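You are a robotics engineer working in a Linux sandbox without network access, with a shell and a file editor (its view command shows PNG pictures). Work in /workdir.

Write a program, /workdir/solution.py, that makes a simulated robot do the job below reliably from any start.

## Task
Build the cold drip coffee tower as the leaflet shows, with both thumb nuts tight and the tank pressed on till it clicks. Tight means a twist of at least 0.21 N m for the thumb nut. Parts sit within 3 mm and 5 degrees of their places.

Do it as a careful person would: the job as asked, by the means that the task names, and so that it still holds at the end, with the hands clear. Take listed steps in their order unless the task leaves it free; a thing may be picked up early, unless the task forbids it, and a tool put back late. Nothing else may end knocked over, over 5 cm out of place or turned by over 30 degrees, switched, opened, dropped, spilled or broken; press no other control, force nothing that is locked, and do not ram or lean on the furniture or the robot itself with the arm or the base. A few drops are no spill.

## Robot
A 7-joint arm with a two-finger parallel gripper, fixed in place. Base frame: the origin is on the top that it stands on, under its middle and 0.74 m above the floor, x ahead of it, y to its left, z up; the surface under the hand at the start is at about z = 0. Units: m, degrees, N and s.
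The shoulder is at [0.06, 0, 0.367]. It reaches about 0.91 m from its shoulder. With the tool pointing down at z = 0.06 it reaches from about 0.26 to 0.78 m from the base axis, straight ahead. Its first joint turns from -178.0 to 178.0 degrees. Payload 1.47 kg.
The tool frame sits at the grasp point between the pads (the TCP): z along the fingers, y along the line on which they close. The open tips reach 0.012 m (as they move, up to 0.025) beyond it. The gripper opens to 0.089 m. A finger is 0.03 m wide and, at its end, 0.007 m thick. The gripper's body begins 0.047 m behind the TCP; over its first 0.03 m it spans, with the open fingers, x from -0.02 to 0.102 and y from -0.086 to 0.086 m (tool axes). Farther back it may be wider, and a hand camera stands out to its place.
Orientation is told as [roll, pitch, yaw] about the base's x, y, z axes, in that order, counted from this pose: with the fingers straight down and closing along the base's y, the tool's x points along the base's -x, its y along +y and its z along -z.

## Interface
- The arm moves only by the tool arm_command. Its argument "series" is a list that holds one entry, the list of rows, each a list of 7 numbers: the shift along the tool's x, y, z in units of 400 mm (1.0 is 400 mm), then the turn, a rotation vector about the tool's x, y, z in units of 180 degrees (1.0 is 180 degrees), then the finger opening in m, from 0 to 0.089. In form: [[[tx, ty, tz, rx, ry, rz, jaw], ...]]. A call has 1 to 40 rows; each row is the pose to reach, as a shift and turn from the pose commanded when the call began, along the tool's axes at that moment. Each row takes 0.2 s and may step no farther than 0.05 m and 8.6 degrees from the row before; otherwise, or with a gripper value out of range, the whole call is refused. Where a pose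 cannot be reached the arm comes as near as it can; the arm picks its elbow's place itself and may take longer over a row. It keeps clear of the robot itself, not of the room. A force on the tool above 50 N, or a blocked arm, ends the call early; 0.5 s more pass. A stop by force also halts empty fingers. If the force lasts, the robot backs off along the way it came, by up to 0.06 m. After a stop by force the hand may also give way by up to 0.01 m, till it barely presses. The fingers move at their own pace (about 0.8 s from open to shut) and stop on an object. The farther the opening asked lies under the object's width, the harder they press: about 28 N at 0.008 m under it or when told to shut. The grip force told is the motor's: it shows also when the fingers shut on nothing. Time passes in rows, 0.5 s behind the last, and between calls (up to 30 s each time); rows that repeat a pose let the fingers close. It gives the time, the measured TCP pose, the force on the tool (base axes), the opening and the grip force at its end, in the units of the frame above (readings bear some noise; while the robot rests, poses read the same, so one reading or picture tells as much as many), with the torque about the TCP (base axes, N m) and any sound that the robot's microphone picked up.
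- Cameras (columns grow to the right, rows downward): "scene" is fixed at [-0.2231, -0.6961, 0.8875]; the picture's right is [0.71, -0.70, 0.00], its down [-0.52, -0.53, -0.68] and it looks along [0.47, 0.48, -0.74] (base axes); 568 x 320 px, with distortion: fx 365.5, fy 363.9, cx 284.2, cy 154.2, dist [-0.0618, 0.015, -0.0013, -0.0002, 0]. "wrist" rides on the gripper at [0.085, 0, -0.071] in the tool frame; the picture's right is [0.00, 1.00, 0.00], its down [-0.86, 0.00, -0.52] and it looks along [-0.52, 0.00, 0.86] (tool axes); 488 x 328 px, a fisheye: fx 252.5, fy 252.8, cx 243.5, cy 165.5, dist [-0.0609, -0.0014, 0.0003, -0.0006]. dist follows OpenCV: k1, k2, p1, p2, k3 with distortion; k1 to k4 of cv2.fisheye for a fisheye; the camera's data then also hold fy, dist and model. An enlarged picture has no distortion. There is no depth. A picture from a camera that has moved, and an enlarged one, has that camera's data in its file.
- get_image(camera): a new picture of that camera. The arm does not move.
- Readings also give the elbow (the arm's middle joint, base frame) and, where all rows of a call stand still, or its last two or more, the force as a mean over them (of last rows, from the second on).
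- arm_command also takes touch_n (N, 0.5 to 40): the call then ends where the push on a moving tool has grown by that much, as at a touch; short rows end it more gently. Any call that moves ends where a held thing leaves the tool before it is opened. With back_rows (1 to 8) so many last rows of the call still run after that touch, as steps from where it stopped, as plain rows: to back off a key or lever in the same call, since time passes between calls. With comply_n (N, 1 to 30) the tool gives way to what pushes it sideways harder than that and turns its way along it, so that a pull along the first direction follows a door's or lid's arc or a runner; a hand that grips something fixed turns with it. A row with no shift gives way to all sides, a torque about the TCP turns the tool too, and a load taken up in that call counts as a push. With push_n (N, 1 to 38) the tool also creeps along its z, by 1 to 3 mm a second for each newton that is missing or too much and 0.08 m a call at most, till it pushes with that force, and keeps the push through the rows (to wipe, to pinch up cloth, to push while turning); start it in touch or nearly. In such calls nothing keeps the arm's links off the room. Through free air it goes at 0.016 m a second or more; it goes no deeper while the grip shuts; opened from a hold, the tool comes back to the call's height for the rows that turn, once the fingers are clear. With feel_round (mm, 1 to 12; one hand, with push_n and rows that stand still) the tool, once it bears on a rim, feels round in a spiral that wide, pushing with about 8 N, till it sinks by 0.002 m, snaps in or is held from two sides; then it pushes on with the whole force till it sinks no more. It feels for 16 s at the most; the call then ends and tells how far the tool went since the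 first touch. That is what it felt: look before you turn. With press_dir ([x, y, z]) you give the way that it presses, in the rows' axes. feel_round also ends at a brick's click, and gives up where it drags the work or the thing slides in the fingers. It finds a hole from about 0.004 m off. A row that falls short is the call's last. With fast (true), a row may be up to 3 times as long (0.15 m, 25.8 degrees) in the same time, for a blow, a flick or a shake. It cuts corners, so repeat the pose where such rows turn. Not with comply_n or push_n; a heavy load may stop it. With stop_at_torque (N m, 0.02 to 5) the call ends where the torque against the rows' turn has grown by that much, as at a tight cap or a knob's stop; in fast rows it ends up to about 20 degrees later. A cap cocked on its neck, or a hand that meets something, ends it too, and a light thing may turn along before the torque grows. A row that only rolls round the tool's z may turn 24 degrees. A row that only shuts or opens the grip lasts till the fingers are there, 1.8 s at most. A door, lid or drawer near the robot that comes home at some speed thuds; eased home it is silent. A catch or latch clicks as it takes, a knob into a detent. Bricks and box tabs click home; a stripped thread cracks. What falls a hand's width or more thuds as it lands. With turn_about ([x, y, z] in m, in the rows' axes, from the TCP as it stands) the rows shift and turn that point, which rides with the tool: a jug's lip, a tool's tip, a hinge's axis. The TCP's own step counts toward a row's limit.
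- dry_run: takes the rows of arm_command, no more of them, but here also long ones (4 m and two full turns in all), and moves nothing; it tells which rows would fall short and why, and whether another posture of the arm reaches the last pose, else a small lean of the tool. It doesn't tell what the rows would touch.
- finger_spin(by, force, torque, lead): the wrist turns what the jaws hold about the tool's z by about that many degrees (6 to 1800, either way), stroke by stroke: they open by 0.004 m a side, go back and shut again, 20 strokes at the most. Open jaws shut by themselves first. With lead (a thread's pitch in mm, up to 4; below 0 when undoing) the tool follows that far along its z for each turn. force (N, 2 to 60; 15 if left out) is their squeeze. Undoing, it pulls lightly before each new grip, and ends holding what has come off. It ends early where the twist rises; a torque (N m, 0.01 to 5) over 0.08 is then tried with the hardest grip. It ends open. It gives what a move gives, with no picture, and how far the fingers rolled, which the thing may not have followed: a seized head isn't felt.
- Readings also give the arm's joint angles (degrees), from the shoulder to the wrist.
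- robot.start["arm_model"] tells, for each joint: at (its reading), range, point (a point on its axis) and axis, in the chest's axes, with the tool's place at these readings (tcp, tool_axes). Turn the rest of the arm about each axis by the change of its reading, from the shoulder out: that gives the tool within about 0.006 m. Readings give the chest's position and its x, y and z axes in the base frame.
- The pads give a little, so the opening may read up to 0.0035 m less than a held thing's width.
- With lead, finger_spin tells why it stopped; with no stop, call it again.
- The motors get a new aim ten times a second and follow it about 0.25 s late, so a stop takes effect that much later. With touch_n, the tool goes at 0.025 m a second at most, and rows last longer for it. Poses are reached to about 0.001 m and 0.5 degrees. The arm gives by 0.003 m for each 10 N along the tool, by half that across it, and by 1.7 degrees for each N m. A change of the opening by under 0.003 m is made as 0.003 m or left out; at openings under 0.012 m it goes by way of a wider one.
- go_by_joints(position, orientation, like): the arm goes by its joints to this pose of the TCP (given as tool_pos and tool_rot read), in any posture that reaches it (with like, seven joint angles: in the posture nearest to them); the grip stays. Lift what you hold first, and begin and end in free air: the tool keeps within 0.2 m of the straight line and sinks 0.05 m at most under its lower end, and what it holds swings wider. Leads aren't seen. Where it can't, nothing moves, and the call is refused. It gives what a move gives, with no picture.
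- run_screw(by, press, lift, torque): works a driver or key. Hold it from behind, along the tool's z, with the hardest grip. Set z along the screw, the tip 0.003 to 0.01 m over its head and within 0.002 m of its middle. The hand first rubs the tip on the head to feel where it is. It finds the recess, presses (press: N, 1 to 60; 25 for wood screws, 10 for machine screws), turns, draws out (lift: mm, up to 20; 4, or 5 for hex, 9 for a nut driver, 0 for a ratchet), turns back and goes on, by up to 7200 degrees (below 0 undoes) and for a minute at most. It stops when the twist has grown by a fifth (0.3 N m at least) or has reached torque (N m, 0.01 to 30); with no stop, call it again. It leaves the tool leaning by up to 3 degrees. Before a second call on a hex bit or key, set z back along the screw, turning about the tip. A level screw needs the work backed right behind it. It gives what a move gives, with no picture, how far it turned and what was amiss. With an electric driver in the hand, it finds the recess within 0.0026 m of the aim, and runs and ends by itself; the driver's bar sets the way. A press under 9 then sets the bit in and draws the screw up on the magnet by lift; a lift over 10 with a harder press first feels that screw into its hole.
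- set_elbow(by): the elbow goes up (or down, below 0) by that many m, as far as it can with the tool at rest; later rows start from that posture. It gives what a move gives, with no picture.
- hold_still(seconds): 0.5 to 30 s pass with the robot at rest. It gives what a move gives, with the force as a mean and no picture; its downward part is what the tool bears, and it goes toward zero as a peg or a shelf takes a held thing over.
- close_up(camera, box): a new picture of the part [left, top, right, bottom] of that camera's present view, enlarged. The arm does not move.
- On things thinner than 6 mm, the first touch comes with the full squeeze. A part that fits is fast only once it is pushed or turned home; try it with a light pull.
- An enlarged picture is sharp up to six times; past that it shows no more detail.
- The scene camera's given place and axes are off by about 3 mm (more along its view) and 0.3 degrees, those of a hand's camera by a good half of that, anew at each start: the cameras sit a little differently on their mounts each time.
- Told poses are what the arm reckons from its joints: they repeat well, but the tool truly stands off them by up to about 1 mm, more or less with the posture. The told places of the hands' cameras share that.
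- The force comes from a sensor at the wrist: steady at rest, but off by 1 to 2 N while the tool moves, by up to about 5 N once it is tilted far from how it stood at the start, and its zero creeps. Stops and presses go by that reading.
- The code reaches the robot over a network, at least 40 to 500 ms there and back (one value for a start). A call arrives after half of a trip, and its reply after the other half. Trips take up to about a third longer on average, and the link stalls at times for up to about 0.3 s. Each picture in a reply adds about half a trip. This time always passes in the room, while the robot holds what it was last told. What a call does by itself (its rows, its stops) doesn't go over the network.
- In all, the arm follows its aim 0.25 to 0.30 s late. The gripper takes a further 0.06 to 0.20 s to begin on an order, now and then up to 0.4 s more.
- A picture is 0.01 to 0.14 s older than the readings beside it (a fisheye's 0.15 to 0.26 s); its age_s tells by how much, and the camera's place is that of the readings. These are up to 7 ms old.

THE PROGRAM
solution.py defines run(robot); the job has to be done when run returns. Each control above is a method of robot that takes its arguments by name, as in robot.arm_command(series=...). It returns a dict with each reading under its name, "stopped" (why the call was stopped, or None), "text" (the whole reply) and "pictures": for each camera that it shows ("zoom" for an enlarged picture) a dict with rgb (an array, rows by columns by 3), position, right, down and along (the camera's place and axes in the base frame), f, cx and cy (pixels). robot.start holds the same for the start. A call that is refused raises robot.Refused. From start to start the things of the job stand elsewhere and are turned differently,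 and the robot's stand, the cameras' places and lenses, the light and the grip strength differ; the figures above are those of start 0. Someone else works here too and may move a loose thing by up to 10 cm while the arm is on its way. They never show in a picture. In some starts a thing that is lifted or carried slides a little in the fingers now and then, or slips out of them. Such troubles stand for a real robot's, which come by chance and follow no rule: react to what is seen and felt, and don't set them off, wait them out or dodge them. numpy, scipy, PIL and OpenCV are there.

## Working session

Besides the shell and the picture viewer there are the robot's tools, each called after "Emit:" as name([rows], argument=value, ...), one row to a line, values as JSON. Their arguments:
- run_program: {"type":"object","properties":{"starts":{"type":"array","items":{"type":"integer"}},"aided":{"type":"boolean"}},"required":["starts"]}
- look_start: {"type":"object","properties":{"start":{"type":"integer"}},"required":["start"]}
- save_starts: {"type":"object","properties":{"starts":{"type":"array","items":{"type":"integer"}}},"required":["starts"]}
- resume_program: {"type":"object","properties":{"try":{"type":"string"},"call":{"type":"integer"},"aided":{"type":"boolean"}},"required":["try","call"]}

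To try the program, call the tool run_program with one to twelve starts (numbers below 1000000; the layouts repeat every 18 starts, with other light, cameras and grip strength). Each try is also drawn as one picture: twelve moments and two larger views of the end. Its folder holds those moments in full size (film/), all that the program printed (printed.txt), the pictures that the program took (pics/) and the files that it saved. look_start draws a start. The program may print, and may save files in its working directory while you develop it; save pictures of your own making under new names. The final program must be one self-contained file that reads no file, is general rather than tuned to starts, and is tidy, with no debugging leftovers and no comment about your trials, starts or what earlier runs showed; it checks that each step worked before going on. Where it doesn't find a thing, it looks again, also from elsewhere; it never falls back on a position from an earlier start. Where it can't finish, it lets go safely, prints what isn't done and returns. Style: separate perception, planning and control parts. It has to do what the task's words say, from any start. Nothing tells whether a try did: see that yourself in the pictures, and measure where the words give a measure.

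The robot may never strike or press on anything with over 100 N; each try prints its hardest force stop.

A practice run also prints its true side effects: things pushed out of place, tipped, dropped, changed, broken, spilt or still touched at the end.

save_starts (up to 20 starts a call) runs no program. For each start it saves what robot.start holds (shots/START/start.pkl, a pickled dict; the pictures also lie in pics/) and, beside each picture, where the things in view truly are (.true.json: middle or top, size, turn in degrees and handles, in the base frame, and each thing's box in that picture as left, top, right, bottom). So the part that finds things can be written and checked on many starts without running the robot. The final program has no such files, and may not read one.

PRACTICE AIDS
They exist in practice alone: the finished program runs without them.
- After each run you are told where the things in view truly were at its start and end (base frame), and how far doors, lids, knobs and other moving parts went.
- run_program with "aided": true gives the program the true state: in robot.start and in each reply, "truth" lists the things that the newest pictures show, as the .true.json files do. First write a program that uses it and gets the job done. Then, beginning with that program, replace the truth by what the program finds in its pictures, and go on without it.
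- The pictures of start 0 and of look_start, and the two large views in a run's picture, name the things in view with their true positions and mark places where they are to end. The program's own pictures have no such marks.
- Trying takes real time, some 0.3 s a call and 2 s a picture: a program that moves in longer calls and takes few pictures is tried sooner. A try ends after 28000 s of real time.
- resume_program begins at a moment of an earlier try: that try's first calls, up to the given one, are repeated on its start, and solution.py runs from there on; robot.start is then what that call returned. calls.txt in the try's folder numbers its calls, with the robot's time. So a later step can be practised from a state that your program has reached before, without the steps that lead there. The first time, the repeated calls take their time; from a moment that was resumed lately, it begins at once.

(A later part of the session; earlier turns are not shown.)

```bash
cd /workdir; cat src/00_head.py src/10_robot.py src/20_parts.py
```

```text
"""Builds the cold drip coffee tower with a 7-joint arm and a wrist camera.

The file has five parts: geometry, the parts' models, perception, planning and control.
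The job itself, in the leaflet's order, stands at the end. Units are m, N and degrees.
"""
from contextlib import suppress
from copy import copy
from dataclasses import dataclass, field, replace
from functools import cached_property, lru_cache
import heapq
import itertools

import cv2
import numpy as np
from scipy import ndimage
from scipy.optimize import least_squares
from scipy.spatial import ConvexHull
from scipy.spatial.transform import Rotation


class Trouble(Exception):
    """A step did not work out; the message says how."""


# ======================================================================================
# Geometry: poses are 4 x 4 matrices
# ======================================================================================

X, Y, Z = np.eye(3)
TOOL_DOWN = np.diag([-1.0, 1.0, -1.0])


def unit(v):
    return v / np.maximum(np.linalg.norm(v, axis=-1, keepdims=True), 1e-12)


def turn(axis, degrees):
    return Rotation.from_rotvec(np.asarray(axis, float) * degrees, degrees=True).as_matrix()


def pose(position=(0, 0, 0), axes=np.eye(3)):
    T = np.eye(4)
    T[:3, :3], T[:3, 3] = axes, position
    return T


def inverse(T):
    return pose(-T[:3, :3].T @ T[:3, 3], T[:3, :3].T)


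def apply(T, points):
    return np.asarray(points) @ T[:3, :3].T + T[:3, 3]


def shifted(T, by):
    return pose(T[:3, 3] + by, T[:3, :3])


def heading(degrees):
    return np.array([np.cos(np.radians(degrees)), np.sin(np.radians(degrees)), 0.0])


def bearing(v):
    return np.degrees(np.arctan2(v[1], v[0]))


def wrap(degrees, period=360.0):
    return (degrees + period / 2) % period - period / 2


def angle_between(a, b):
    return np.degrees(np.arccos(np.clip(unit(a) @ unit(b), -1, 1)))


def turn_between(a, b):
    """The smallest rotation that takes direction a to direction b."""
    axis = np.cross(a, b)
    return turn(unit(axis) if np.linalg.norm(axis) > 1e-9 else X, angle_between(a, b))


def tool_axes(yaw, pitch=0.0, roll=0.0):
    """The tool's axes; a positive pitch raises the camera's side of the hand."""
    return turn(Z, yaw) @ turn(Y, pitch) @ turn(X, roll) @ TOOL_DOWN


def between(A, B, share):
    spin = Rotation.from_matrix(A[:3, :3].T @ B[:3, :3]).as_rotvec()
    return pose(A[:3, 3] + share * (B[:3, 3] - A[:3, 3]),
                A[:3, :3] @ Rotation.from_rotvec(share * spin).as_matrix())


def gap(A, B):
    """Distance and angle between two poses."""
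    spin = Rotation.from_matrix(A[:3, :3].T @ B[:3, :3]).magnitude()
    return np.linalg.norm(A[:3, 3] - B[:3, 3]), np.degrees(spin)


@dataclass
class Solid:
    """A box (three half sizes) or a cylinder along z (radius and half length)."""
    at: np.ndarray
    half: tuple
    material: str = None

    @property
    def top(self):
        up = np.abs(self.at[2, :3])
        return self.at[2, 3] + (up if len(self.half) == 3 else np.array([np.hypot(*up[:2]), up[2]])) @ self.half

    def distance(self, points):
        p = (points - self.at[:3, 3]) @ self.at[:3, :3]
        if len(self.half) == 2:
            p = np.stack([np.hypot(p[..., 0], p[..., 1]), p[..., 2]], -1)
        d = np.abs(p) - self.half
        return np.linalg.norm(np.maximum(d, 0), axis=-1) + np.minimum(d.max(-1), 0)

    def skin(self, step):
        """Points on the surface, about step apart."""
        def spread(half):
            return np.linspace(-half, half, int(np.ceil(2 * half / step)) + 1)
        if len(self.half) == 2:
            radius, half = self.half
            around = np.linspace(0, 2 * np.pi, max(8, int(2 * np.pi * radius / step)), endpoint=False)
            rings = [(radius, z) for z in spread(half)] + [(radius / 2, -half), (radius / 2, half)]
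            points = np.array([(r * np.cos(a), r * np.sin(a), z) for r, z in rings for a in around])
        else:
            points = np.array(list(itertools.product(*map(spread, self.half))))
            points = points[(np.abs(points) >= np.array(self.half) - 1e-9).any(1)]
        return apply(self.at, points)

    def moved(self, T):
        return Solid(T @ self.at, self.half, self.material)

    def grown(self, sideways, endways):
        by = np.r_[np.full(len(self.half) - 1, sideways), endways]
        return Solid(self.at, tuple(np.maximum(self.half + by, 1e-4)), self.material)

    def entry(self, eye, points):
        """Where the rays from eye through the points enter, in shares of the way to each; inf if they miss."""
        start = (eye - self.at[:3, 3]) @ self.at[:3, :3]
        ways = (points - eye) @ self.at[:3, :3] + 1e-12
        flat = slice(2 if len(self.half) == 2 else 0, 3)
        half = np.array(self.half[-1:] if len(self.half) == 2 else self.half)
        ends = (np.stack([-half, half])[:, None] - start[flat]) / ways[:, flat]
        near, far = ends.min(0).max(1), ends.max(0).min(1)
        if len(self.half) == 2:
            a, b = (ways[:, :2] ** 2).sum(1), ways[:, :2] @ start[:2]
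            spread = b * b - a * (start[:2] @ start[:2] - self.half[0] ** 2)
            root = np.sqrt(np.maximum(spread, 0))
            near, far = np.maximum(near, (-b - root) / a), np.minimum(far, np.where(spread > 0, (root - b) / a, -1))
        return np.where((near < far) & (far > 0), near, np.inf)

    def edges(self, eye, step):
        """The edges seen from eye: points, their tangents, and whether each lies on the outline."""
        eye = (eye - self.at[:3, 3]) @ self.at[:3, :3]
        found = []

        def straight(middle, axis, half, outline):
            count = max(1, int(2 * half / step))
            points = middle + np.outer((np.arange(count) + 0.5) * 2 / count - 1, axis) * half
            found.append((points, np.tile(axis, (count, 1)), np.full(count, outline)))

        if len(self.half) == 2:
            radius, half = self.half
            out = np.array([heading(a) for a in np.linspace(0, 360, max(16, int(6.3 * radius / step)), False)])
            for end in (-1, 1) if half else (np.sign(eye[2]),):
                face, side = end * eye[2] > half, out @ eye > radius
                seen = face | side
                found.append(((out * radius + Z * end * half)[seen], np.cross(Z, out[seen]), (face != side)[seen]))
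            if np.hypot(*eye[:2]) > 1.05 * radius and half:
                aside = np.degrees(np.arccos(radius / np.hypot(*eye[:2])))
                for side in (-1, 1):
                    straight(heading(bearing(eye) + side * aside) * radius, Z, half, True)
        else:
            for k, signs in itertools.product(range(3), itertools.product((-1, 1), repeat=2)):
                side = np.insert(signs, k, 0)
                facing = (side * eye > self.half).sum()
                if facing:
                    straight(side * self.half, np.eye(3)[k], self.half[k], facing == 1)
        points, tangents, outline = map(np.concatenate, zip(*found or [(np.zeros((0, 3)),) * 2 + (np.zeros(0, bool),)]))
        return apply(self.at, points), tangents @ self.at[:3, :3].T, outline


def hidden(point, eye, solids):
    return any(s.entry(eye, point[None])[0] < 1 for s in solids if s.material != "glass")


def box(x, y, z, material=None):
    low, high = np.sort(np.array([x, y, z], float), axis=1).T
    return Solid(pose((low + high) / 2), tuple((high - low) / 2), material)


def cylinder(radius, z, x=0.0, y=0.0, material=None):
    return Solid(pose((x, y, (z[0] + z[1]) / 2)), (radius, abs(z[1] - z[0]) / 2), material)


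def bar(start, end, half_width, half_thickness):
    """A box from start to end; its width lies as near to the x axis as it can."""
    start, end = np.array(start, float), np.array(end, float)
    along = unit(end - start)
    across = unit(X - along * along[0])
    return Solid(pose((start + end) / 2, np.column_stack([across, np.cross(along, across), along])),
                 (half_width, half_thickness, np.linalg.norm(end - start) / 2))


# ======================================================================================
# Models: the robot
# ======================================================================================

OPEN = 0.089
SHOULDER = np.array([0.06, 0.0, 0.367])
CAMERA = pose((0.085, 0.0, -0.071), np.column_stack([Y, (-0.8566, 0, -0.5159), (-0.5159, 0, 0.8566)]))
CAMERA_TILT = 31.06
STAND = [box((-0.135, 0.135), (-0.135, 0.215), (0.068, 0.1)), cylinder(0.125, (0.0, 0.07)),
         cylinder(0.064, (0.1, 0.3), 0.06)]
POLE = [cylinder(0.032, (0.1, 1.0), -0.095, 0.175), box((-0.15, 0.02), (0.1, 0.25), (0.78, 1.0))]


def finger_reach(opening):
    """How far the finger tips stand beyond the TCP; they advance as the hand shuts."""
    return np.sqrt(0.0547 ** 2 - (0.035 - (OPEN - opening) / 2) ** 2) - 0.030


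def finger_solids(opening):
    tip, face = finger_reach(opening), opening / 2
    knuckle = np.interp(opening, (0, 0.021, 0.056, OPEN), (0.054, 0.062, 0.075, 0.087))
    rise = np.interp(opening, (0, 0.021, 0.056, OPEN), (-0.040, -0.045, -0.055, -0.069))
    solids = []
    for side in (-1, 1):
        joint = (0, side * (face + 0.011), tip - 0.046)
        elbow = (0, side * (knuckle - 0.006), rise)
        solids += [box((-0.0155, 0.0155), (side * face, side * (face + 0.007)), (tip - 0.040, tip)),
                   box((-0.009, 0.009), (side * face, side * (face + 0.0135)), (tip - 0.040, tip - 0.009)),
                   bar(joint, (0, side * 0.02, -0.064), 0.013, 0.006),
                   bar(joint, elbow, 0.007, 0.008), bar(elbow, (0, side * 0.04, -0.085), 0.007, 0.007)]
    return solids


def palm_solids():
    return [box((-0.023, 0.031), (-0.051, 0.051), (-0.075, -0.047)),
            box((-0.031, 0.035), (-0.051, 0.051), (-0.112, -0.075)),
            box((-0.037, 0.037), (-0.048, 0.048), (-0.152, -0.112)),
            box((-0.057, -0.03), (-0.016, 0.016), (-0.121, -0.082)),
            Solid(pose((0.095, 0, -0.084), turn(Y, -CAMERA_TILT)), (0.0125, 0.013, 0.0125)),
            Solid(pose((0.06, 0, -0.106), turn(Y, -CAMERA_TILT)), (0.031, 0.005, 0.005)),
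            box((-0.011, 0.011), (-0.053, -0.03), (-0.176, -0.154)), cylinder(0.041, (-0.24, -0.15))]


@lru_cache(maxsize=None)
def finger_points(opening):
    return np.vstack([s.skin(0.005) for s in finger_solids(opening)])


@lru_cache(maxsize=None)
def palm_points():
    return np.vstack([s.skin(0.008) for s in palm_solids()])


def hand_points(opening):
    """Points on the hand's surface, in the tool's frame."""
    return np.vstack([finger_points(round(opening, 3)), palm_points()])


class Kinematics:
    """The arm's joints and links, from the model that the robot tells."""

    # Balls round the links: the joint that carries them, their place in the straight arm, their radius.
    BALLS = [(1, (0.06, 0.105, 0.367), 0.07), (1, (0.06, 0.1, 0.45), 0.065), (1, (0.06, 0.04, 0.51), 0.06),
             (1, (0.06, 0.0, 0.56), 0.056), (2, (0.085, 0.0, 0.62), 0.056), (2, (0.112, -0.015, 0.66), 0.06),
             (3, (0.112, -0.095, 0.66), 0.062), (3, (0.075, -0.09, 0.71), 0.055), (3, (0.04, -0.055, 0.755), 0.054),
             (3, (0.035, 0.0, 0.78), 0.056), (3, (0.035, 0.0, 0.825), 0.052), (4, (0.035, -0.005, 0.87), 0.052),
             (4, (0.035, -0.04, 0.91), 0.046), (4, (0.035, -0.07, 0.955), 0.042), (4, (0.035, -0.07, 1.0), 0.046),
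             (5, (0.035, -0.015, 1.003), 0.048), (5, (0.035, 0.025, 1.003), 0.048), (5, (0.0, 0.0, 1.025), 0.048),
             (5, (-0.041, 0.0, 1.005), 0.046)]

    def __init__(self, start):
        model = start["arm_model"]
        chest = pose(start["chest position"], np.array(start["chest axes"]).T)
        self.range = np.array(model["range"], float) + (4, -4)
        self.range[3:] = (38, self.range[3, 1] + 2.5), (-115, 115), (-35, self.range[5, 1]), (-160, 160)
        self.axes = unit(np.array(model["axis"]) @ chest[:3, :3].T)
        self.points = apply(chest, model["point"])
        self.tool = chest @ pose(model["tcp"], Rotation.from_matrix(np.array(model["tool_axes"]).T).as_matrix())
        _, self.axes, self.points, self.tool = self._chain(-np.array(model["at"]))

    def _chain(self, joints):
        spins = Rotation.from_rotvec(self.axes * np.radians(joints)[:, None]).as_matrix()
        links = np.tile(np.eye(4), (7, 1, 1))
        links[:, :3, :3] = spins
        links[:, :3, 3] = self.points - np.einsum("nij,nj->ni", spins, self.points)
        for k in range(1, 7):
            links[k] = links[k - 1] @ links[k]
        axes = np.einsum("nij,nj->ni", links[:, :3, :3], self.axes)
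        points = np.einsum("nij,nj->ni", links[:, :3, :3], self.points) + links[:, :3, 3]
        return links, axes, points, links[6] @ self.tool

    def forward(self, joints):
        return self._chain(np.asarray(joints, float))[3]

    def balls(self, joints):
        links = self._chain(np.asarray(joints, float))[0]
        return (np.array([apply(links[k], place) for k, place, _ in self.BALLS]),
                np.array([radius for *_, radius in self.BALLS]))

    def _rates(self, joints):
        _, axes, points, tool = self._chain(joints)
        return tool, np.vstack([np.cross(axes, tool[:3, 3] - points).T, 0.3 * axes.T])

    def solve(self, target, guess, free=np.ones(7)):
        """Joint angles near guess that reach target with the free joints; None if it is out of reach."""
        joints = np.array(guess, float)
        for _ in range(25):
            tool, J = self._rates(joints)
            spin = Rotation.from_matrix(target[:3, :3] @ tool[:3, :3].T).as_rotvec()
            error = np.r_[target[:3, 3] - tool[:3, 3], 0.3 * spin]
            if np.linalg.norm(error) < 1e-4:
                return joints
            J = J * free
            step = np.degrees(J.T @ np.linalg.solve(J @ J.T + 2e-5 * np.eye(6), error))
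            joints += step * min(1, 25 / np.abs(step).max())
        return None

    def allows(self, joints):
        return joints is not None and ((joints >= self.range[:, 0]) & (joints <= self.range[:, 1])).all()

    def postures(self, target):
        """Elbow-up joint angles for a pose: first with the arm in one plane, then with the elbow swung aside."""
        wrist = target[:3, 3] - 0.25 * target[:3, 2] - SHOULDER
        azimuth, span = bearing(wrist), np.linalg.norm(wrist)
        bend = np.interp(span, (0.2, 0.45, 0.6, 0.72), (175, 135, 100, 50))
        lean = np.interp(span, (0.2, 0.45, 0.72), (-35, 0, 55))
        spin = wrap(180 + azimuth - bearing(target[:3, 1]) + 90)
        joints = self.solve(target, (azimuth, lean, 0, bend, 0, 180 - bend - lean, spin), np.arange(7) != 2)
        queue = [] if joints is None else [(joints, np.eye(7)[2] * (1, -1)[side], 0) for side in (0, 1)]
        for count, (joints, swing, steps) in enumerate(queue):
            if count and self.allows(wrap(joints)):
                yield wrap(joints)
            idle = np.linalg.svd(self._rates(joints)[1])[2][-1]
            idle *= np.sign(idle @ swing)
            further = self.solve(target, joints + 22 * idle) if steps < 7 else None
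            if further is not None:
                queue.append((further, idle, steps + 1))


# ======================================================================================
# Models: the parts. Each part's frame sits in the middle of its foot, with z up as built in.
# ======================================================================================

PLATE_TOP, ROD_X, ROD_TOP = 0.022, 0.07, 0.243


@dataclass(frozen=True, eq=False)
class Hold:
    """A way to hold a part: the part's width between the pads, and the tool's pose in the part's frame.

    Pads that meet the part askew turn it flat against them as they shut; then the tool's pose becomes squared."""
    width: float
    tool: np.ndarray
    squared: np.ndarray = None

    @property
    def shut(self):
        return self if self.squared is None else Hold(self.width, self.squared)


def tip_hold(width, level, pitch=0.0):
    """The pads reach down to level; pitched, they hold near their low corner."""
    aside = 0.007 * np.clip(pitch / 20, -1, 1)
    rise = (0.0155 - abs(aside)) * abs(np.sin(np.radians(pitch)))
    axes = tool_axes(0, pitch)
    return Hold(width, pose(Z * (level + rise) - axes @ (-aside, 0, finger_reach(width)), axes))


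def mid_hold(width, level, pitch):
    """The middle of the pads lies on the part's axis at level."""
    return Hold(width, pose(Z * level, tool_axes(0, pitch)))


def rim_hold(width, radius, yaw=0.0, roll=0.0):
    """The pads hold a shelf's ring down to its underside, radius away from its middle."""
    pinch, reach = heading(yaw + 90) * radius + Z * 0.005, finger_reach(width) - 0.004 - 0.00015 * abs(roll)
    return Hold(width, *(pose(pinch - axes[:, 2] * reach, axes) for axes in (tool_axes(yaw, 0, roll), tool_axes(yaw))))


@dataclass(eq=False)
class Kind:
    """Fitting holds serve to build the part in; fetching holds only to bring it to a better place.

    Marks are rims that show in pictures but take up no room of their own."""
    name: str
    solids: list
    marks: list = ()
    fitting: list = ()
    fetching: list = ()
    round: bool = True
    reversible: bool = False
    rolls: bool = False

    @cached_property
    def height(self):
        return max(s.top for s in (*self.solids, *self.marks))

    @cached_property
    def radius(self):
        return max(np.hypot(*s.skin(0.05)[:, :2].T).max() for s in self.solids)

    @property
    def edge_step(self):
        return np.clip(max(max(s.half[:-1]) for s in self.solids) / 12, 0.0012, 0.008)

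    @property
    def clear(self):
        return any(s.material == "glass" for s in self.solids)

    @cached_property
    def profile(self):
        """The corners of a round part's section, about its middle."""
        return np.array([(side * s.half[0], s.at[2, 3] + end * s.half[1] - self.height / 2)
                         for s in self.solids for side in (-1, 1) for end in (-1, 1)])

    @cached_property
    def stances(self):
        """The tilts at which it can rest on a level top; upright first."""
        tilts = [0]
        if self.round:
            hull = ConvexHull(self.profile)
            for (a, b), (out, up, offset) in zip(self.profile[hull.simplices], hull.equations):
                steady = a @ (b - a) < 0 < b @ (b - a) and np.linalg.norm(b - a) > 0.6 * -offset
                if steady and out > -0.01 and up > -0.99 and not (self.reversible and up > 0.99):
                    tilts.append(round(np.degrees(np.arctan2(abs(out), -up))))
        return tilts

    def resting(self, tilt):
        """Its pose at that tilt on a level top, with its middle over the origin."""
        if not tilt:
            return np.eye(4)
        axes = turn(Y, tilt)
        return pose(-Z * (self.profile @ axes[2, ::2]).min() - axes[:, 2] * self.height / 2, axes)


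def stack(*steps):
    """Cylinders on top of each other, each given by its radius, the level of its top and its material."""
    levels = [0.0] + [step[1] for step in steps]
    return [cylinder(radius, levels[k:k + 2], material=material) for k, (radius, _, material) in enumerate(steps)]


def rims(radius, *levels, x=0.0):
    return [cylinder(radius, (level, level), x, material="rim") for level in levels]


def upright(width, level):
    return [tip_hold(width, level, pitch) for pitch in (0, -12, 12, -22, 22)]


def leaning(width, level):
    return [tip_hold(width, level, pitch) for pitch in (-12, 12, -22, 22, -32, 32)]


def crosswise(width, level):
    """Holds for a part that lies on its side: the pads stay clear of the top under it."""
    holds = []
    for pitch in (-45, -35, 55, 65, 75, 90, -90):
        axes = tool_axes(0, pitch)
        depth = finger_reach(width) * abs(axes[0, 2]) + 0.0155 * abs(axes[0, 0])
        back = max(0, depth + 0.002 - width / 2) * np.sign(axes[0, 2])
        holds.append(Hold(width, pose((-back, 0, level), axes)))
    return holds


def shelf(name, bore, fitting):
    thick = (0, 0.01)
    solids = [box((-ROD_X, ROD_X), (-0.014, 0.014), thick, "walnut"), cylinder(0.029, thick, material="walnut")]
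    return Kind(name, solids + [cylinder(0.014, thick, x, material="walnut") for x in (-ROD_X, ROD_X)],
                rims(bore, *thick) + rims(0.0046, *thick, x=-ROD_X) + rims(0.0046, *thick, x=ROD_X), fitting,
                round=False, reversible=True)


def sleeve(name, length, fitting, fetching):
    return Kind(name, stack((0.0104, length, "walnut")), rims(0.005, 0, length), fitting, fetching,
                reversible=True, rolls=True)


LEAFLET_FOOT = Kind("leaflet", [box((-0.21, 0.21), (-0.0965, 0.0965), (0, 0.002), "anything")], round=False)
LEAFLET = Kind("leaflet", [Solid(pose((0, -0.0215, 0.133), turn(X, -30)), (0.21, 0.001, 0.15))], round=False)
LEAFLET_PROP = [box((-0.21, 0.21), (-0.0965 + 0.577 * top, 0.097), (0, top)) for top in (0.01, 0.05, 0.11, 0.17)]
PEG_BOARD = Kind("peg board", [box((-0.125, 0.125), (-0.055, 0.055), (0, 0.01), "beech")], round=False)
PEGS = [cylinder(0.004, (0.01, 0.026), x, 0.032) for x in (-0.105, -0.035, 0.035, 0.105)]
RACK = Kind("shelf rest", [box((-0.09, 0.09), (-0.07, 0.07), (0, 0.008), "wood")]
            + [box((x - 0.004, x + 0.004), (-0.06, 0.06), (0.008, 0.02)) for x in (-0.056, 0.056)], round=False)
BASE = Kind("base", [box((-0.1, 0.1), (-0.056, 0.056), (0.002, PLATE_TOP - 0.0015), "walnut")]
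            + [cylinder(0.004, (PLATE_TOP, ROD_TOP - 0.0013), x) for x in (-ROD_X, ROD_X)],
            rims(0.0339, 0.0275) + rims(0.03, 0.0275) + rims(0.003, ROD_TOP, x=-ROD_X) + rims(0.003, ROD_TOP, x=ROD_X),
            round=False)
ROD = Kind("rod", [cylinder(0.004, (0.17, 0.2215)), cylinder(0.004, (0.2215, ROD_TOP - 0.0013), material="white")],
           rims(0.003, ROD_TOP))
RODS = Kind("rods", *([s.moved(pose(X * x)) for x in (-ROD_X, ROD_X) for s in group] for group in (ROD.solids, ROD.marks)),
            round=False)
LONG_SLEEVE = sleeve("long sleeve", 0.105, [mid_hold(0.021, 0.085, -45), mid_hold(0.021, 0.085, -55)],
                     [tip_hold(0.021, 0.075)] + crosswise(0.021, 0.075))
SHORT_SLEEVE = sleeve("short sleeve", 0.075, [tip_hold(0.021, 0.052), mid_hold(0.021, 0.06, -45)],
                      leaning(0.021, 0.045) + crosswise(0.021, 0.055))
WIDE_SHELF = shelf("wide-hole shelf", 0.0205, [rim_hold(0.0155, side * 0.0213, roll=roll)
                                               for roll in (0, 8, -8, 15, -15, 22, -22, 30, -30) for side in (1, -1)])
SMALL_SHELF = shelf("small-hole shelf", 0.0105, [rim_hold(0.058, 0, yaw) for yaw in (0, 15, -15)])
CARAFE = Kind("carafe", stack((0.028, 0.045, "glass"), (0.0238, 0.0745, "glass")),
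              rims(0.0215, 0.075) + rims(0.0254, 0.004),
              upright(0.056, 0.03), leaning(0.056, 0.03) + crosswise(0.056, 0.035))
CUP = Kind("grounds cup", stack((0.0193, 0.028, "amber"), (0.0254, 0.0395, "brass"), (0.0194, 0.066, "amber")),
           rims(0.0166, 0.066), upright(0.039, 0.041), leaning(0.039, 0.04) + crosswise(0.051, 0.035))
FILTER = Kind("stem filter", stack((0.0154, 0.003, "white"), (0.0024, 0.065, None), (0.0069, 0.075, "black")),
              rims(0.0057, 0.076), upright(0.014, 0.0645), leaning(0.014, 0.06) + crosswise(0.014, 0.069))
COLLAR = Kind("collar", stack((0.012, 0.008, "black")), rims(0.0053, 0, 0.008),
              upright(0.024, 0.0015), leaning(0.024, 0.001), reversible=True)
NUT = Kind("thumb nut", stack((0.0088, 0.005, "brass"), (0.0147, 0.015, "brass")), rims(0.005, 0, 0.015),
           [tip_hold(0.03, 0.004)], leaning(0.03, 0.003))
VALVE = Kind("drip valve", stack((0.0096, 0.02, "brass"), (0.0177, 0.031, "brass"), (0.0057, 0.039, "brass")),
             rims(0.0046, 0.04), upright(0.036, 0.0215), leaning(0.036, 0.015) + crosswise(0.036, 0.025))
TANK = Kind("tank", stack((0.02, 0.012, "black"), (0.028, 0.08, "glass")), rims(0.0065, 0, 0.012) + rims(0.0252, 0.08),
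            upright(0.056, 0.04)[:3], leaning(0.056, 0.04) + crosswise(0.056, 0.05), rolls=True)
LID = Kind("lid", stack((0.0247, 0.005, None), (0.029, 0.0097, "walnut"), (0.0089, 0.0265, "walnut")),
           rims(0.028, 0.011) + rims(0.007, 0.029), upright(0.018, 0.013), leaning(0.018, 0.0125))
SOMETHING = Kind("something", stack((0.014, 0.01, "anything")))


@dataclass(eq=False)
class Step:
    """A step of the leaflet: a part goes onto its mate, at x along and level over the mate's foot.

    It meets the mate depth above its seat. A part that has to be fastened first comes to rest proud of its seat."""
    kind: Kind
    mate: Kind
    level: float
    depth: float
    x: float = 0.0
    proud: float = 0.0

    def seat(self, mate):
        return pose(apply(mate.at, (self.x, 0, mate.kind.height / 2)) + Z * (self.level - mate.kind.height / 2),
                    turn(Z, bearing(mate.at[:3, 0])))


def on_rods(kind, level, proud=0.0):
    return [Step(kind, BASE, level, ROD_TOP - level, x, proud) for x in (-ROD_X, ROD_X)]


STEPS = [*on_rods(LONG_SLEEVE, PLATE_TOP),
         Step(CARAFE, BASE, PLATE_TOP, 0.006),
         Step(WIDE_SHELF, BASE, 0.127, ROD_TOP - 0.127),
         Step(CUP, WIDE_SHELF, -0.018, 0.028),
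         Step(FILTER, CUP, 0.004, 0.062),
         *on_rods(SHORT_SLEEVE, 0.137),
         Step(SMALL_SHELF, BASE, 0.212, ROD_TOP - 0.212),
         *on_rods(COLLAR, 0.222),
         *on_rods(NUT, 0.230, proud=0.007),
         Step(VALVE, SMALL_SHELF, -0.01, 0.02),
         Step(TANK, VALVE, 0.031, 0.009, proud=0.003),
         Step(LID, TANK, 0.075, 0.005)]
PARTS = [step.kind for step in STEPS]


@dataclass(eq=False)
class Thing:
    kind: Kind
    at: np.ndarray

    @property
    def solids(self):
        return [s.moved(self.at) for s in self.kind.solids]

    @property
    def middle(self):
        return apply(self.at, Z * self.kind.height / 2)

    @property
    def tilt(self):
        return angle_between(self.at[:3, 2], Z)

    def skin(self, step):
        return np.vstack([s.skin(step) for s in self.solids])

    def moved(self, T):
        return Thing(self.kind, T @ self.at)


@dataclass
class World:
    """What is known of the room. Boards are low and may carry parts; fixtures are all else that stands there.

    Up to the level unknown, anything may stand anywhere on the table."""
    table: Solid
    unknown: float = 0.27
    fixtures: list = field(default_factory=list)
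    boards: list = field(default_factory=list)
    base: Thing = None
    loose: list = field(default_factory=list)
    built: list = field(default_factory=list)

    def standing(self, without=None):
        things = [t for t in [self.base] + self.loose + self.built if t is not None and t is not without]
        return self.fixtures + [s for thing in things for s in thing.solids]

    def solids(self, without=None):
        depth, width, _ = self.table.half
        walls = [box((depth, depth + 1), (-2, 2), (0, 3)), box((-2, 2), (width, width + 1), (0, 3)),
                 box((-2, 2), (-width - 1, -width), (0, 3))]
        return [wall.moved(self.table.at) for wall in walls] + self.standing(without)

    def shunned(self):
        """What the arm keeps away from on its longer ways."""
        return self.solids() + [self.table.grown(0, self.unknown)]

    def board_solids(self):
        solids = [s for board in self.boards for s in board.solids]
        return solids + [peg.moved(board.at) for board in self.boards if board.kind is PEG_BOARD for peg in PEGS]

    def ground(self, points):
        """The level at which a part rests over each point."""
        level = np.zeros(points.shape[:-1])
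        for board in self.boards:
            over = (np.abs(apply(inverse(board.at), points)[..., :2]) < board.kind.solids[0].half[:2]).all(-1)
            level = np.where(over, board.kind.height, level)
        return level

    def mate(self, step):
        return next(thing for thing in [self.base] + self.built if thing.kind is step.mate)

    def missing(self):
        """The kinds of the parts whose whereabouts are not known."""
        kinds = list(PARTS)
        for thing in self.built + self.loose:
            if thing.kind in kinds:
                kinds.remove(thing.kind)
        return kinds

    def move_tower(self, at):
        """Puts the base at a new pose, with all that is built on it."""
        change = at @ inverse(self.base.at)
        for thing in [self.base] + self.built:
            thing.at = change @ thing.at
```

```bash
cd /workdir; cat src/30_view.py src/32_fit.py src/40_camera.py
```

```text
# ======================================================================================
# Perception: pictures
# ======================================================================================

class View:
    """A picture with its camera. For the wrist camera, opening tells where the fingers hide the view.

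    Load are the solids of a part in the hand. Free, if set, marks the pixels that known things don't account for."""

    def __init__(self, picture, opening=None):
        self.rgb = picture["rgb"]
        self.size = np.array(self.rgb.shape[1::-1])
        self.focal = np.array([picture["f"], picture.get("fy", picture["f"])])
        self.centre = np.array([picture["cx"], picture["cy"]])
        self.lens, self.bend = picture.get("model"), picture.get("dist")
        axes = np.column_stack([picture["right"], picture["down"], picture["along"]])
        self.told = pose(picture["position"], Rotation.from_matrix(axes).as_matrix())
        self.at = self.told
        self.opening, self.load, self.tint, self.free = opening, [], None, None

    def mount(self, error):
        """Puts the camera where it truly sits; error is its pose in the frame that the robot tells."""
        self.at = self.told @ error
        return self

    @cached_property
    def levels(self):
        """Log brightness, in which shade changes differences little."""
        return np.log(self.rgb.astype(np.float32) + 6)

    @cached_property
    def materials(self):
        return materials(self, self.tint)

    @property
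    def tool(self):
        return self.told @ inverse(CAMERA)

    @property
    def eye(self):
        return self.at[:3, 3]

    def project(self, points):
        p = (points - self.eye) @ self.at[:3, :3]
        if self.lens == "fisheye":
            r = np.hypot(p[..., 0], p[..., 1]) + 1e-9
            t = np.arctan2(r, p[..., 2])
            k, t2 = self.bend, np.minimum(t * t, 2.0)
            xy = p[..., :2] * (t * (1 + t2 * (k[0] + t2 * (k[1] + t2 * (k[2] + t2 * k[3])))) / r)[..., None]
        else:
            xy = p[..., :2] / np.maximum(p[..., 2:], 1e-4)
            if self.bend is not None:
                r2 = np.minimum((xy * xy).sum(-1, keepdims=True), 4.0)
                xy = xy * (1 + r2 * (self.bend[0] + r2 * self.bend[1]))
        return self.centre + self.focal * xy

    def sample(self, image, pixels):
        """The image's values at these pixels, zero outside."""
        flat = np.clip(pixels.reshape(-1, 2), -10, 4000).astype(np.float32)
        padded = np.zeros((-(-len(flat) // 1024) * 1024, 2), np.float32)
        padded[:len(flat)] = flat
        values = cv2.remap(image, padded.reshape(-1, 1024, 2), None, cv2.INTER_LINEAR)
        return values.reshape(len(padded), -1)[:len(flat)].reshape(pixels.shape[:-1] + image.shape[2:])

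    def paint(self, mask, solids, value):
        for solid in solids:
            points = solid.skin(np.clip(max(solid.half[:2]) / 3, 0.004, 0.02))
            points = points[(points - self.eye) @ self.at[:3, 2] > 0.01]
            if len(points) > 2:
                outline = cv2.convexHull(np.rint(8 * np.clip(self.project(points), -3000, 3000)).astype(np.int32))
                cv2.fillConvexPoly(mask, outline, value, shift=3)

    @cached_property
    def hand(self):
        """The hand's solids that may stand in the picture."""
        solids = [] if self.opening is None else finger_solids(self.opening) + palm_solids()[:1]
        return [s.moved(self.tool) for s in solids]

    def inside(self, points):
        pixels = self.project(points)
        inside = ((pixels > 2) & (pixels < self.size - 3)).all(-1) & (unit(points - self.eye) @ self.at[:3, 2] > 0.53)
        return inside if self.free is None or not pixels.size else inside & (self.sample(self.free, pixels) > 0.5)

    def open_pixels(self):
        """1 where the picture shows the room, 0 where the hand or the lens's rim is."""
        mask = np.ones(self.rgb.shape[:2], np.uint8)
        if self.lens == "fisheye":
            rows, columns = np.indices(mask.shape)
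            mask[np.hypot(columns - self.centre[0], rows - self.centre[1]) > 0.96 * self.focal[0]] = 0
        if self.opening is not None:
            self.paint(mask, self.hand, 0)
            rim = 2 * int(0.012 * self.focal[0]) + 1
            mask = cv2.erode(mask, np.ones((rim, rim), np.uint8))
        return mask.astype(np.float32)


def ramp(value, low, high):
    return np.clip((value - low) / (high - low), 0, 1).astype(np.float32)


def ground_grid(low, high, step, height=0.0):
    """Points of a level grid, indexed by x and then y."""
    xs, ys = np.meshgrid(np.arange(low[0], high[0], step), np.arange(low[1], high[1], step), indexing="ij")
    return np.dstack([xs, ys, np.full_like(xs, height)]).astype(np.float32)


def find_table(views):
    """The blue table top as a box whose x axis points away from its open side."""
    grid = ground_grid((-1.3, -1.4), (1.5, 1.4), 0.01)
    blue, seen = np.zeros((2,) + grid.shape[:2])
    for view in views:
        red, green, blue_part = np.moveaxis(cv2.blur(view.rgb, (3, 3)).astype(np.float32) + 4, 2, 0)
        like_top = (blue_part > 1.22 * red) & (green > 1.08 * red) & (blue_part > 1.06 * green) & (blue_part > 60)
        pixels, free = view.project(grid), view.open_pixels()
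        blue += view.sample(like_top * free, pixels)
        seen += view.sample(free, pixels)
    top = ndimage.binary_opening((blue > 0.7) & (blue > 0.3 * seen), np.ones((4, 4)))
    labels, _ = ndimage.label(ndimage.binary_closing(top, np.ones((7, 7))))
    areas = np.bincount(labels.ravel())
    top &= (labels > 0) & (areas[labels] > 200)
    if top.sum() < 1000:
        raise Trouble("the table is not in view")
    middle, sides, angle = cv2.minAreaRect(grid[top][:, :2].copy())
    ways = [(heading(angle + 90 * k), sides[k % 2] / 2, sides[1 - k % 2] / 2) for k in range(4)]
    ahead, depth, width = min(ways, key=lambda way: way[1] - way[0][:2] @ middle)
    return Solid(pose((*middle, -0.02), turn(Z, bearing(ahead))), (depth, width, 0.02))



# ======================================================================================
# Perception: fitting a part's model to the edges in pictures
# ======================================================================================

# How far a thing is likely to be from where it is expected: along three axes (m) and about them (degrees).
SHIFTED = (0.003, 0.003, 0.0007, 0, 0, 2.5)
PROPPED = (0.003, 0.003, 0.001, 5, 5, 5)
GRIPPED = (0.001, 0.001, 0.0002, 0, 0, 1.5)
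HELD = (0.0008, 0.0008, 0.0008, 0, 0, 0)
SLID = (0.005, 0.0002, 0.005, 0, 5, 0)
SEATED = (0.0012, 0.0012, 0.0008, 0, 0, 0.6)


@dataclass
class Edges:
    """Points on a thing's edges in one view. Normals lie square to the line of sight and point outward."""
    points: np.ndarray
    tangents: np.ndarray
    normals: np.ndarray
    materials: np.ndarray
    outer: np.ndarray


def visible_edges(thing, view, screens=()):
    """The edges of thing that neither it, nor the hand, nor the screening solids hide."""
    solids = thing.solids
    bodies = [s.grown(-0.0003, 0.0002) for s in solids]
    found = []
    for k, solid in enumerate(solids + [mark.moved(thing.at) for mark in thing.kind.marks]):
        points, tangents, outer = solid.edges(view.eye, thing.kind.edge_step)
        seen, outer = view.inside(points), outer & (solid.material != "rim")
        for body in bodies[:k] + bodies[k + 1:]:
            entry = body.entry(view.eye, points)
            if body.material != "glass":
                seen &= entry > (0.994 if solid.material == "rim" else 1.0)
            if body.material == solid.material:
                outer &= np.isinf(entry)
        normals = unit(np.cross(tangents, points - view.eye))
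        normals *= np.sign(((points - solid.at[:3, 3]) * normals).sum(1, keepdims=True) + 1e-12)
        found.append([column[seen] for column in (points, tangents, normals, np.full(len(points), solid.material), outer)])
    columns = [np.concatenate(column) for column in zip(*found)]
    seen = np.ones(len(columns[0]), bool)
    for screen in [s.grown(0.0008, 0.0008) for s in view.hand + view.load] + [s for s in screens if s.material != "glass"]:
        seen &= screen.entry(view.eye, columns[0]) > 1
    return Edges(*(column[seen] for column in columns))


def colour_response(view, edges, offsets):
    """Along each outline point's normal: how well the part's material ends there."""
    span = max(2, int(round(0.006 / (offsets[1] - offsets[0]))))
    wider = np.linspace(-1, 1, len(offsets) + 2 * span) * (offsets[-1] + span * (offsets[1] - offsets[0]))
    pixels = view.project(edges.points[:, None] + edges.normals[:, None] * wider[:, None])
    like, used = np.zeros(pixels.shape[:2], np.float32), np.zeros(len(pixels), bool)
    for material in set(edges.materials[edges.outer]) & set(view.materials):
        rows = edges.outer & (edges.materials == material)
        like[rows], used[rows] = view.sample(view.materials[material], pixels[rows]), True
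    step = np.r_[np.ones(span), 0, -np.ones(span)] / span
    return ndimage.correlate1d(like, step, axis=1)[:, span:-span].clip(0), used


def edge_response(view, edges, offsets):
    """Along each point's normal: how clearly an edge runs there."""
    distance = np.linalg.norm(edges.points - view.eye, axis=1).mean()
    blur = max(offsets[1] - offsets[0], distance / view.focal[0])
    across = edges.points[:, None] + edges.normals[:, None] * offsets[:, None]
    levels = sum(view.sample(view.levels, view.project(across + edges.tangents[:, None] * blur * k))
                 for k in (-1.5, -0.5, 0.5, 1.5)) / 4
    sigma = blur / (offsets[1] - offsets[0])
    slope = ndimage.gaussian_filter1d(levels, sigma, axis=1, order=1, mode="nearest") * sigma * 2.5
    strength = np.linalg.norm(slope + 0.8 * (slope - slope.mean(2, keepdims=True)), axis=2)
    crest = strength / (ndimage.maximum_filter1d(strength, 2 * int(2 * sigma + 0.5) + 1, axis=1) + 1e-6)
    return strength ** 2 / (strength ** 2 + 0.07 ** 2) * crest ** 4, np.ones(len(strength), bool)


def climb(responses, offsets, rates, slack):
    """The small motion that brings the edges onto the best responses, and the mean response there.

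    Rates tell how each point moves along its normal with each freedom; slack is how far each is likely to go."""
    reach, rows, rates = offsets[-1], np.arange(len(rates)), rates * slack
    spacing = offsets[1] - offsets[0]

    def worth(motions, blur):
        smooth = np.pad(ndimage.gaussian_filter1d(responses, blur, axis=1), ((0, 0), (1, 1)))
        columns = np.rint((motions @ rates.T + reach) / spacing).astype(int).clip(-1, len(offsets)) + 1
        return smooth[rows, columns].mean(1) * np.exp(-0.02 * (motions ** 2).sum(1))

    spread = np.minimum(1.2, 0.7 * reach / (np.abs(rates).max(0) + 1e-9))
    trials = np.random.default_rng(0).normal(size=(500, len(slack))) * spread * np.linspace(0, 1, 500)[:, None] ** 0.5
    motions = trials[np.argsort(-worth(trials, 2.5))[:5]]
    for motion in motions:
        for window in np.array([4, 3, 3, 2, 2, 1.5, 1.5, 1.2]) * spacing:
            near = responses * np.exp(-0.5 * ((offsets - (rates @ motion)[:, None]) / window) ** 2)
            peak = near.max(1)
            weights = peak ** 2 / window ** 2 / 4
            wanted = near ** 2 @ offsets / ((near ** 2).sum(1) + 1e-12)
            motion[:] = np.linalg.solve(rates.T * weights @ rates + np.eye(len(slack)), rates.T @ (weights * wanted))
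    scores = worth(motions, 0.8)
    return motions[scores.argmax()] * slack, scores.max()


def nudged(T, frame, motion):
    """T after a small motion (shift, then rotation vector) along and about the axes of frame."""
    return frame @ pose(motion[:3], Rotation.from_rotvec(motion[3:]).as_matrix()) @ inverse(frame) @ T


def edge_rates(edges, frame):
    arms = np.cross(edges.points - frame[:3, 3], edges.normals)
    return np.hstack([edges.normals @ frame[:3, :3], arms @ frame[:3, :3]])


def fit(thing, views, slack, reaches, respond=edge_response, screens=(), frame=None):
    """The thing moved to where it matches the views best, and how well it matches (0 to 1).

    Slack (three in m, three in degrees) counts along the axes of frame: by default the base's, at the thing."""
    slack = np.array(slack) * (1, 1, 1, *np.radians([1, 1, 1])) + 1e-7
    score = 0.0
    for reach in reaches:
        offsets, about = np.linspace(-reach, reach, 41), pose(thing.middle) if frame is None else frame
        responses, rates = [], []
        for view in views:
            edges = visible_edges(thing, view, screens)
            if len(edges.points) > 5:
                response, used = respond(view, edges, offsets)
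                responses.append(response[used])
                rates.append(edge_rates(edges, about)[used])
        if sum(map(len, rates)) < 12:
            return thing, 0.0
        motion, score = climb(np.vstack(responses), offsets, np.vstack(rates), slack)
        thing = Thing(thing.kind, nudged(thing.at, about, motion))
    return thing, score


def calibrate(base, looks):
    """The wrist camera's mounting error and the base's pose, from looks (lists of views) from several sides."""
    error, likely = np.eye(4), np.r_[[0.0017] * 3, [0.003] * 3, 0.01, 0.01, 0.0007, 0.001, 0.001, 0.05]
    total = np.zeros(12)
    for reaches, slack in (((0.007, 0.003), 0.003), ((0.002, 0.001), 0.001), ((0.001,), 0.0005)):
        rates, wanted = [], []
        for views in looks:
            views = [view.mount(error) for view in views]
            seen, score = fit(base, views, (slack,) * 3 + (150 * slack,) * 3, reaches)
            for view in views:
                edges = visible_edges(base, view)
                weights = score / (0.0003 + 0.001 * np.linalg.norm(edges.points - view.eye, axis=1))
                rates.append(np.hstack([-edge_rates(edges, view.at), edge_rates(edges, base.at)]) * weights[:, None])
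                moved = apply(seen.at @ inverse(base.at), edges.points) - edges.points
                wanted.append((moved * edges.normals).sum(1) * weights)
        rates, wanted = np.vstack(rates), np.concatenate(wanted)
        step = least_squares(lambda p: np.r_[rates @ p - wanted, (total + p) / likely], np.zeros(12),
                             loss="soft_l1", x_scale=likely).x
        total += step
        error, base = nudged(error, error, step[:6]), Thing(base.kind, nudged(base.at, base.at, step[6:]))
    return error, Thing(base.kind, pose(base.at[:3, 3], turn(Z, bearing(base.at[:3, 0]))))


def colour_share(thing, views, screens=()):
    """How well the colours of thing end at its outline (0 to 1)."""
    shares = [np.zeros(1)]
    for view in views:
        edges = visible_edges(thing, view, screens)
        if len(edges.points) > 5:
            response, used = colour_response(view, edges, np.linspace(-0.001, 0.001, 5))
            shares.append(response[used, 2])
    return np.concatenate(shares).mean()


def local_fit(thing, views, slack, screens=(), frame=None):
    """The thing fitted to the views, and how well they bear it out; None and 0 if they don't.

    It is tried where it is expected, and where edges or colours farther off draw it."""
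    views, reach = [view for view in views if view is not None], 3.5 * max(slack[:3])
    starts = [thing] + [fit(thing, views, slack, (reach, reach / 2.5), respond, screens, frame)[0]
                        for respond in (edge_response, colour_response) if reach > 0.004]
    fine = np.minimum(slack, (0.0012, 0.0012, 0.0012, 2, 2, 2))
    fits = [fit(start, views, fine, (0.0025, 0.001), edge_response, screens, frame)[0] for start in starts]
    shares = [evidence(seen, views, screens)[0] for seen in fits]
    worths = [(share + 0.5 * colour_share(seen, views, screens)) * (share > convincing(thing.kind) - 0.05)
              for seen, share in zip(fits, shares)]
    return (fits[int(np.argmax(worths))], max(worths)) if max(worths) > 0 else (None, 0.0)


def convincing(kind):
    """The share of its edges that a part shows at least, where it truly is."""
    return 0.47 if kind.clear else 0.7


def evidence(thing, views, screens=()):
    """How well the views show the edges of thing (0 to 1), and the mean length of these edges."""
    found = [(view, visible_edges(thing, view, screens)) for view in views]
    responses = [edge_response(view, edges, np.linspace(-0.002, 0.002, 41))[0][:, 16:25].max(1)
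                 for view, edges in found if len(edges.points) > 5]
    if not responses:
        return 0.0, 0.0
    return np.concatenate(responses).mean(), sum(map(len, responses)) * thing.kind.edge_step / len(views)


class Camera:
    """Takes pictures with the wrist camera, and knows how it truly sits on the hand."""

    def __init__(self, robot, arm):
        self.robot, self.arm = robot, arm
        self.lens = View(robot.start["pictures"]["wrist"])
        self.mount, self.error, self.tint = inverse(arm.at) @ self.lens.told, np.eye(4), None

    def _view(self, picture, load=()):
        view = View(picture, self.arm.opening).mount(self.error)
        view.tint, view.load = self.tint, list(load)
        self.arm.at = view.told @ inverse(self.mount)
        return view

    def learn_tint(self, views):
        self.tint = table_tint(views)
        for view in views:
            view.tint = self.tint

    def whole(self):
        self.arm.rest()
        return self._view(self.robot.get_image(camera="wrist")["pictures"]["wrist"])

    def sees(self, points):
        """Which of the points lie in the present view."""
        self.lens.at = self.arm.at @ self.mount @ self.error
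        return self.lens.inside(points)

    def shows_well(self, thing, screens):
        """Whether thing is near, in full view, and seen from above but not straight down."""
        if not self.sees(thing.skin(0.03)).all():
            return False
        sight = thing.middle - self.lens.eye
        hand = [s.moved(self.arm.at).grown(0.006, 0.006) for s in finger_solids(self.arm.opening) + palm_solids()[:1]]
        return (np.linalg.norm(sight) < 0.45 and angle_between(sight, -Z) > 12 and angle_between(sight, self.lens.at[:3, 2]) < 30
                and not any(hidden(point, self.lens.eye, screens + hand) for point in (thing.middle, thing.at[:3, 3] + Z * 0.004)))

    def zoom(self, points, margin, load=()):
        """An enlarged picture of the points, with a margin round them; None if too few of them are in view."""
        self.arm.rest()
        points = np.atleast_2d(points)
        seen = self.sees(points)
        if seen.mean() < 0.25:
            return None
        pixels = self.lens.project(points[seen])
        rim = margin * self.lens.focal[0] / np.linalg.norm(points[seen] - self.lens.eye, axis=1).min()
        middle, half = (pixels.min(0) + pixels.max(0)) / 2, np.maximum(np.ptp(pixels, axis=0) / 2 + rim, 40)
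        corners = np.clip([middle - half, middle + half], 0, self.lens.size)
        return self._view(self.robot.close_up(camera="wrist", box=corners.ravel().tolist())["pictures"]["zoom"], load)
```

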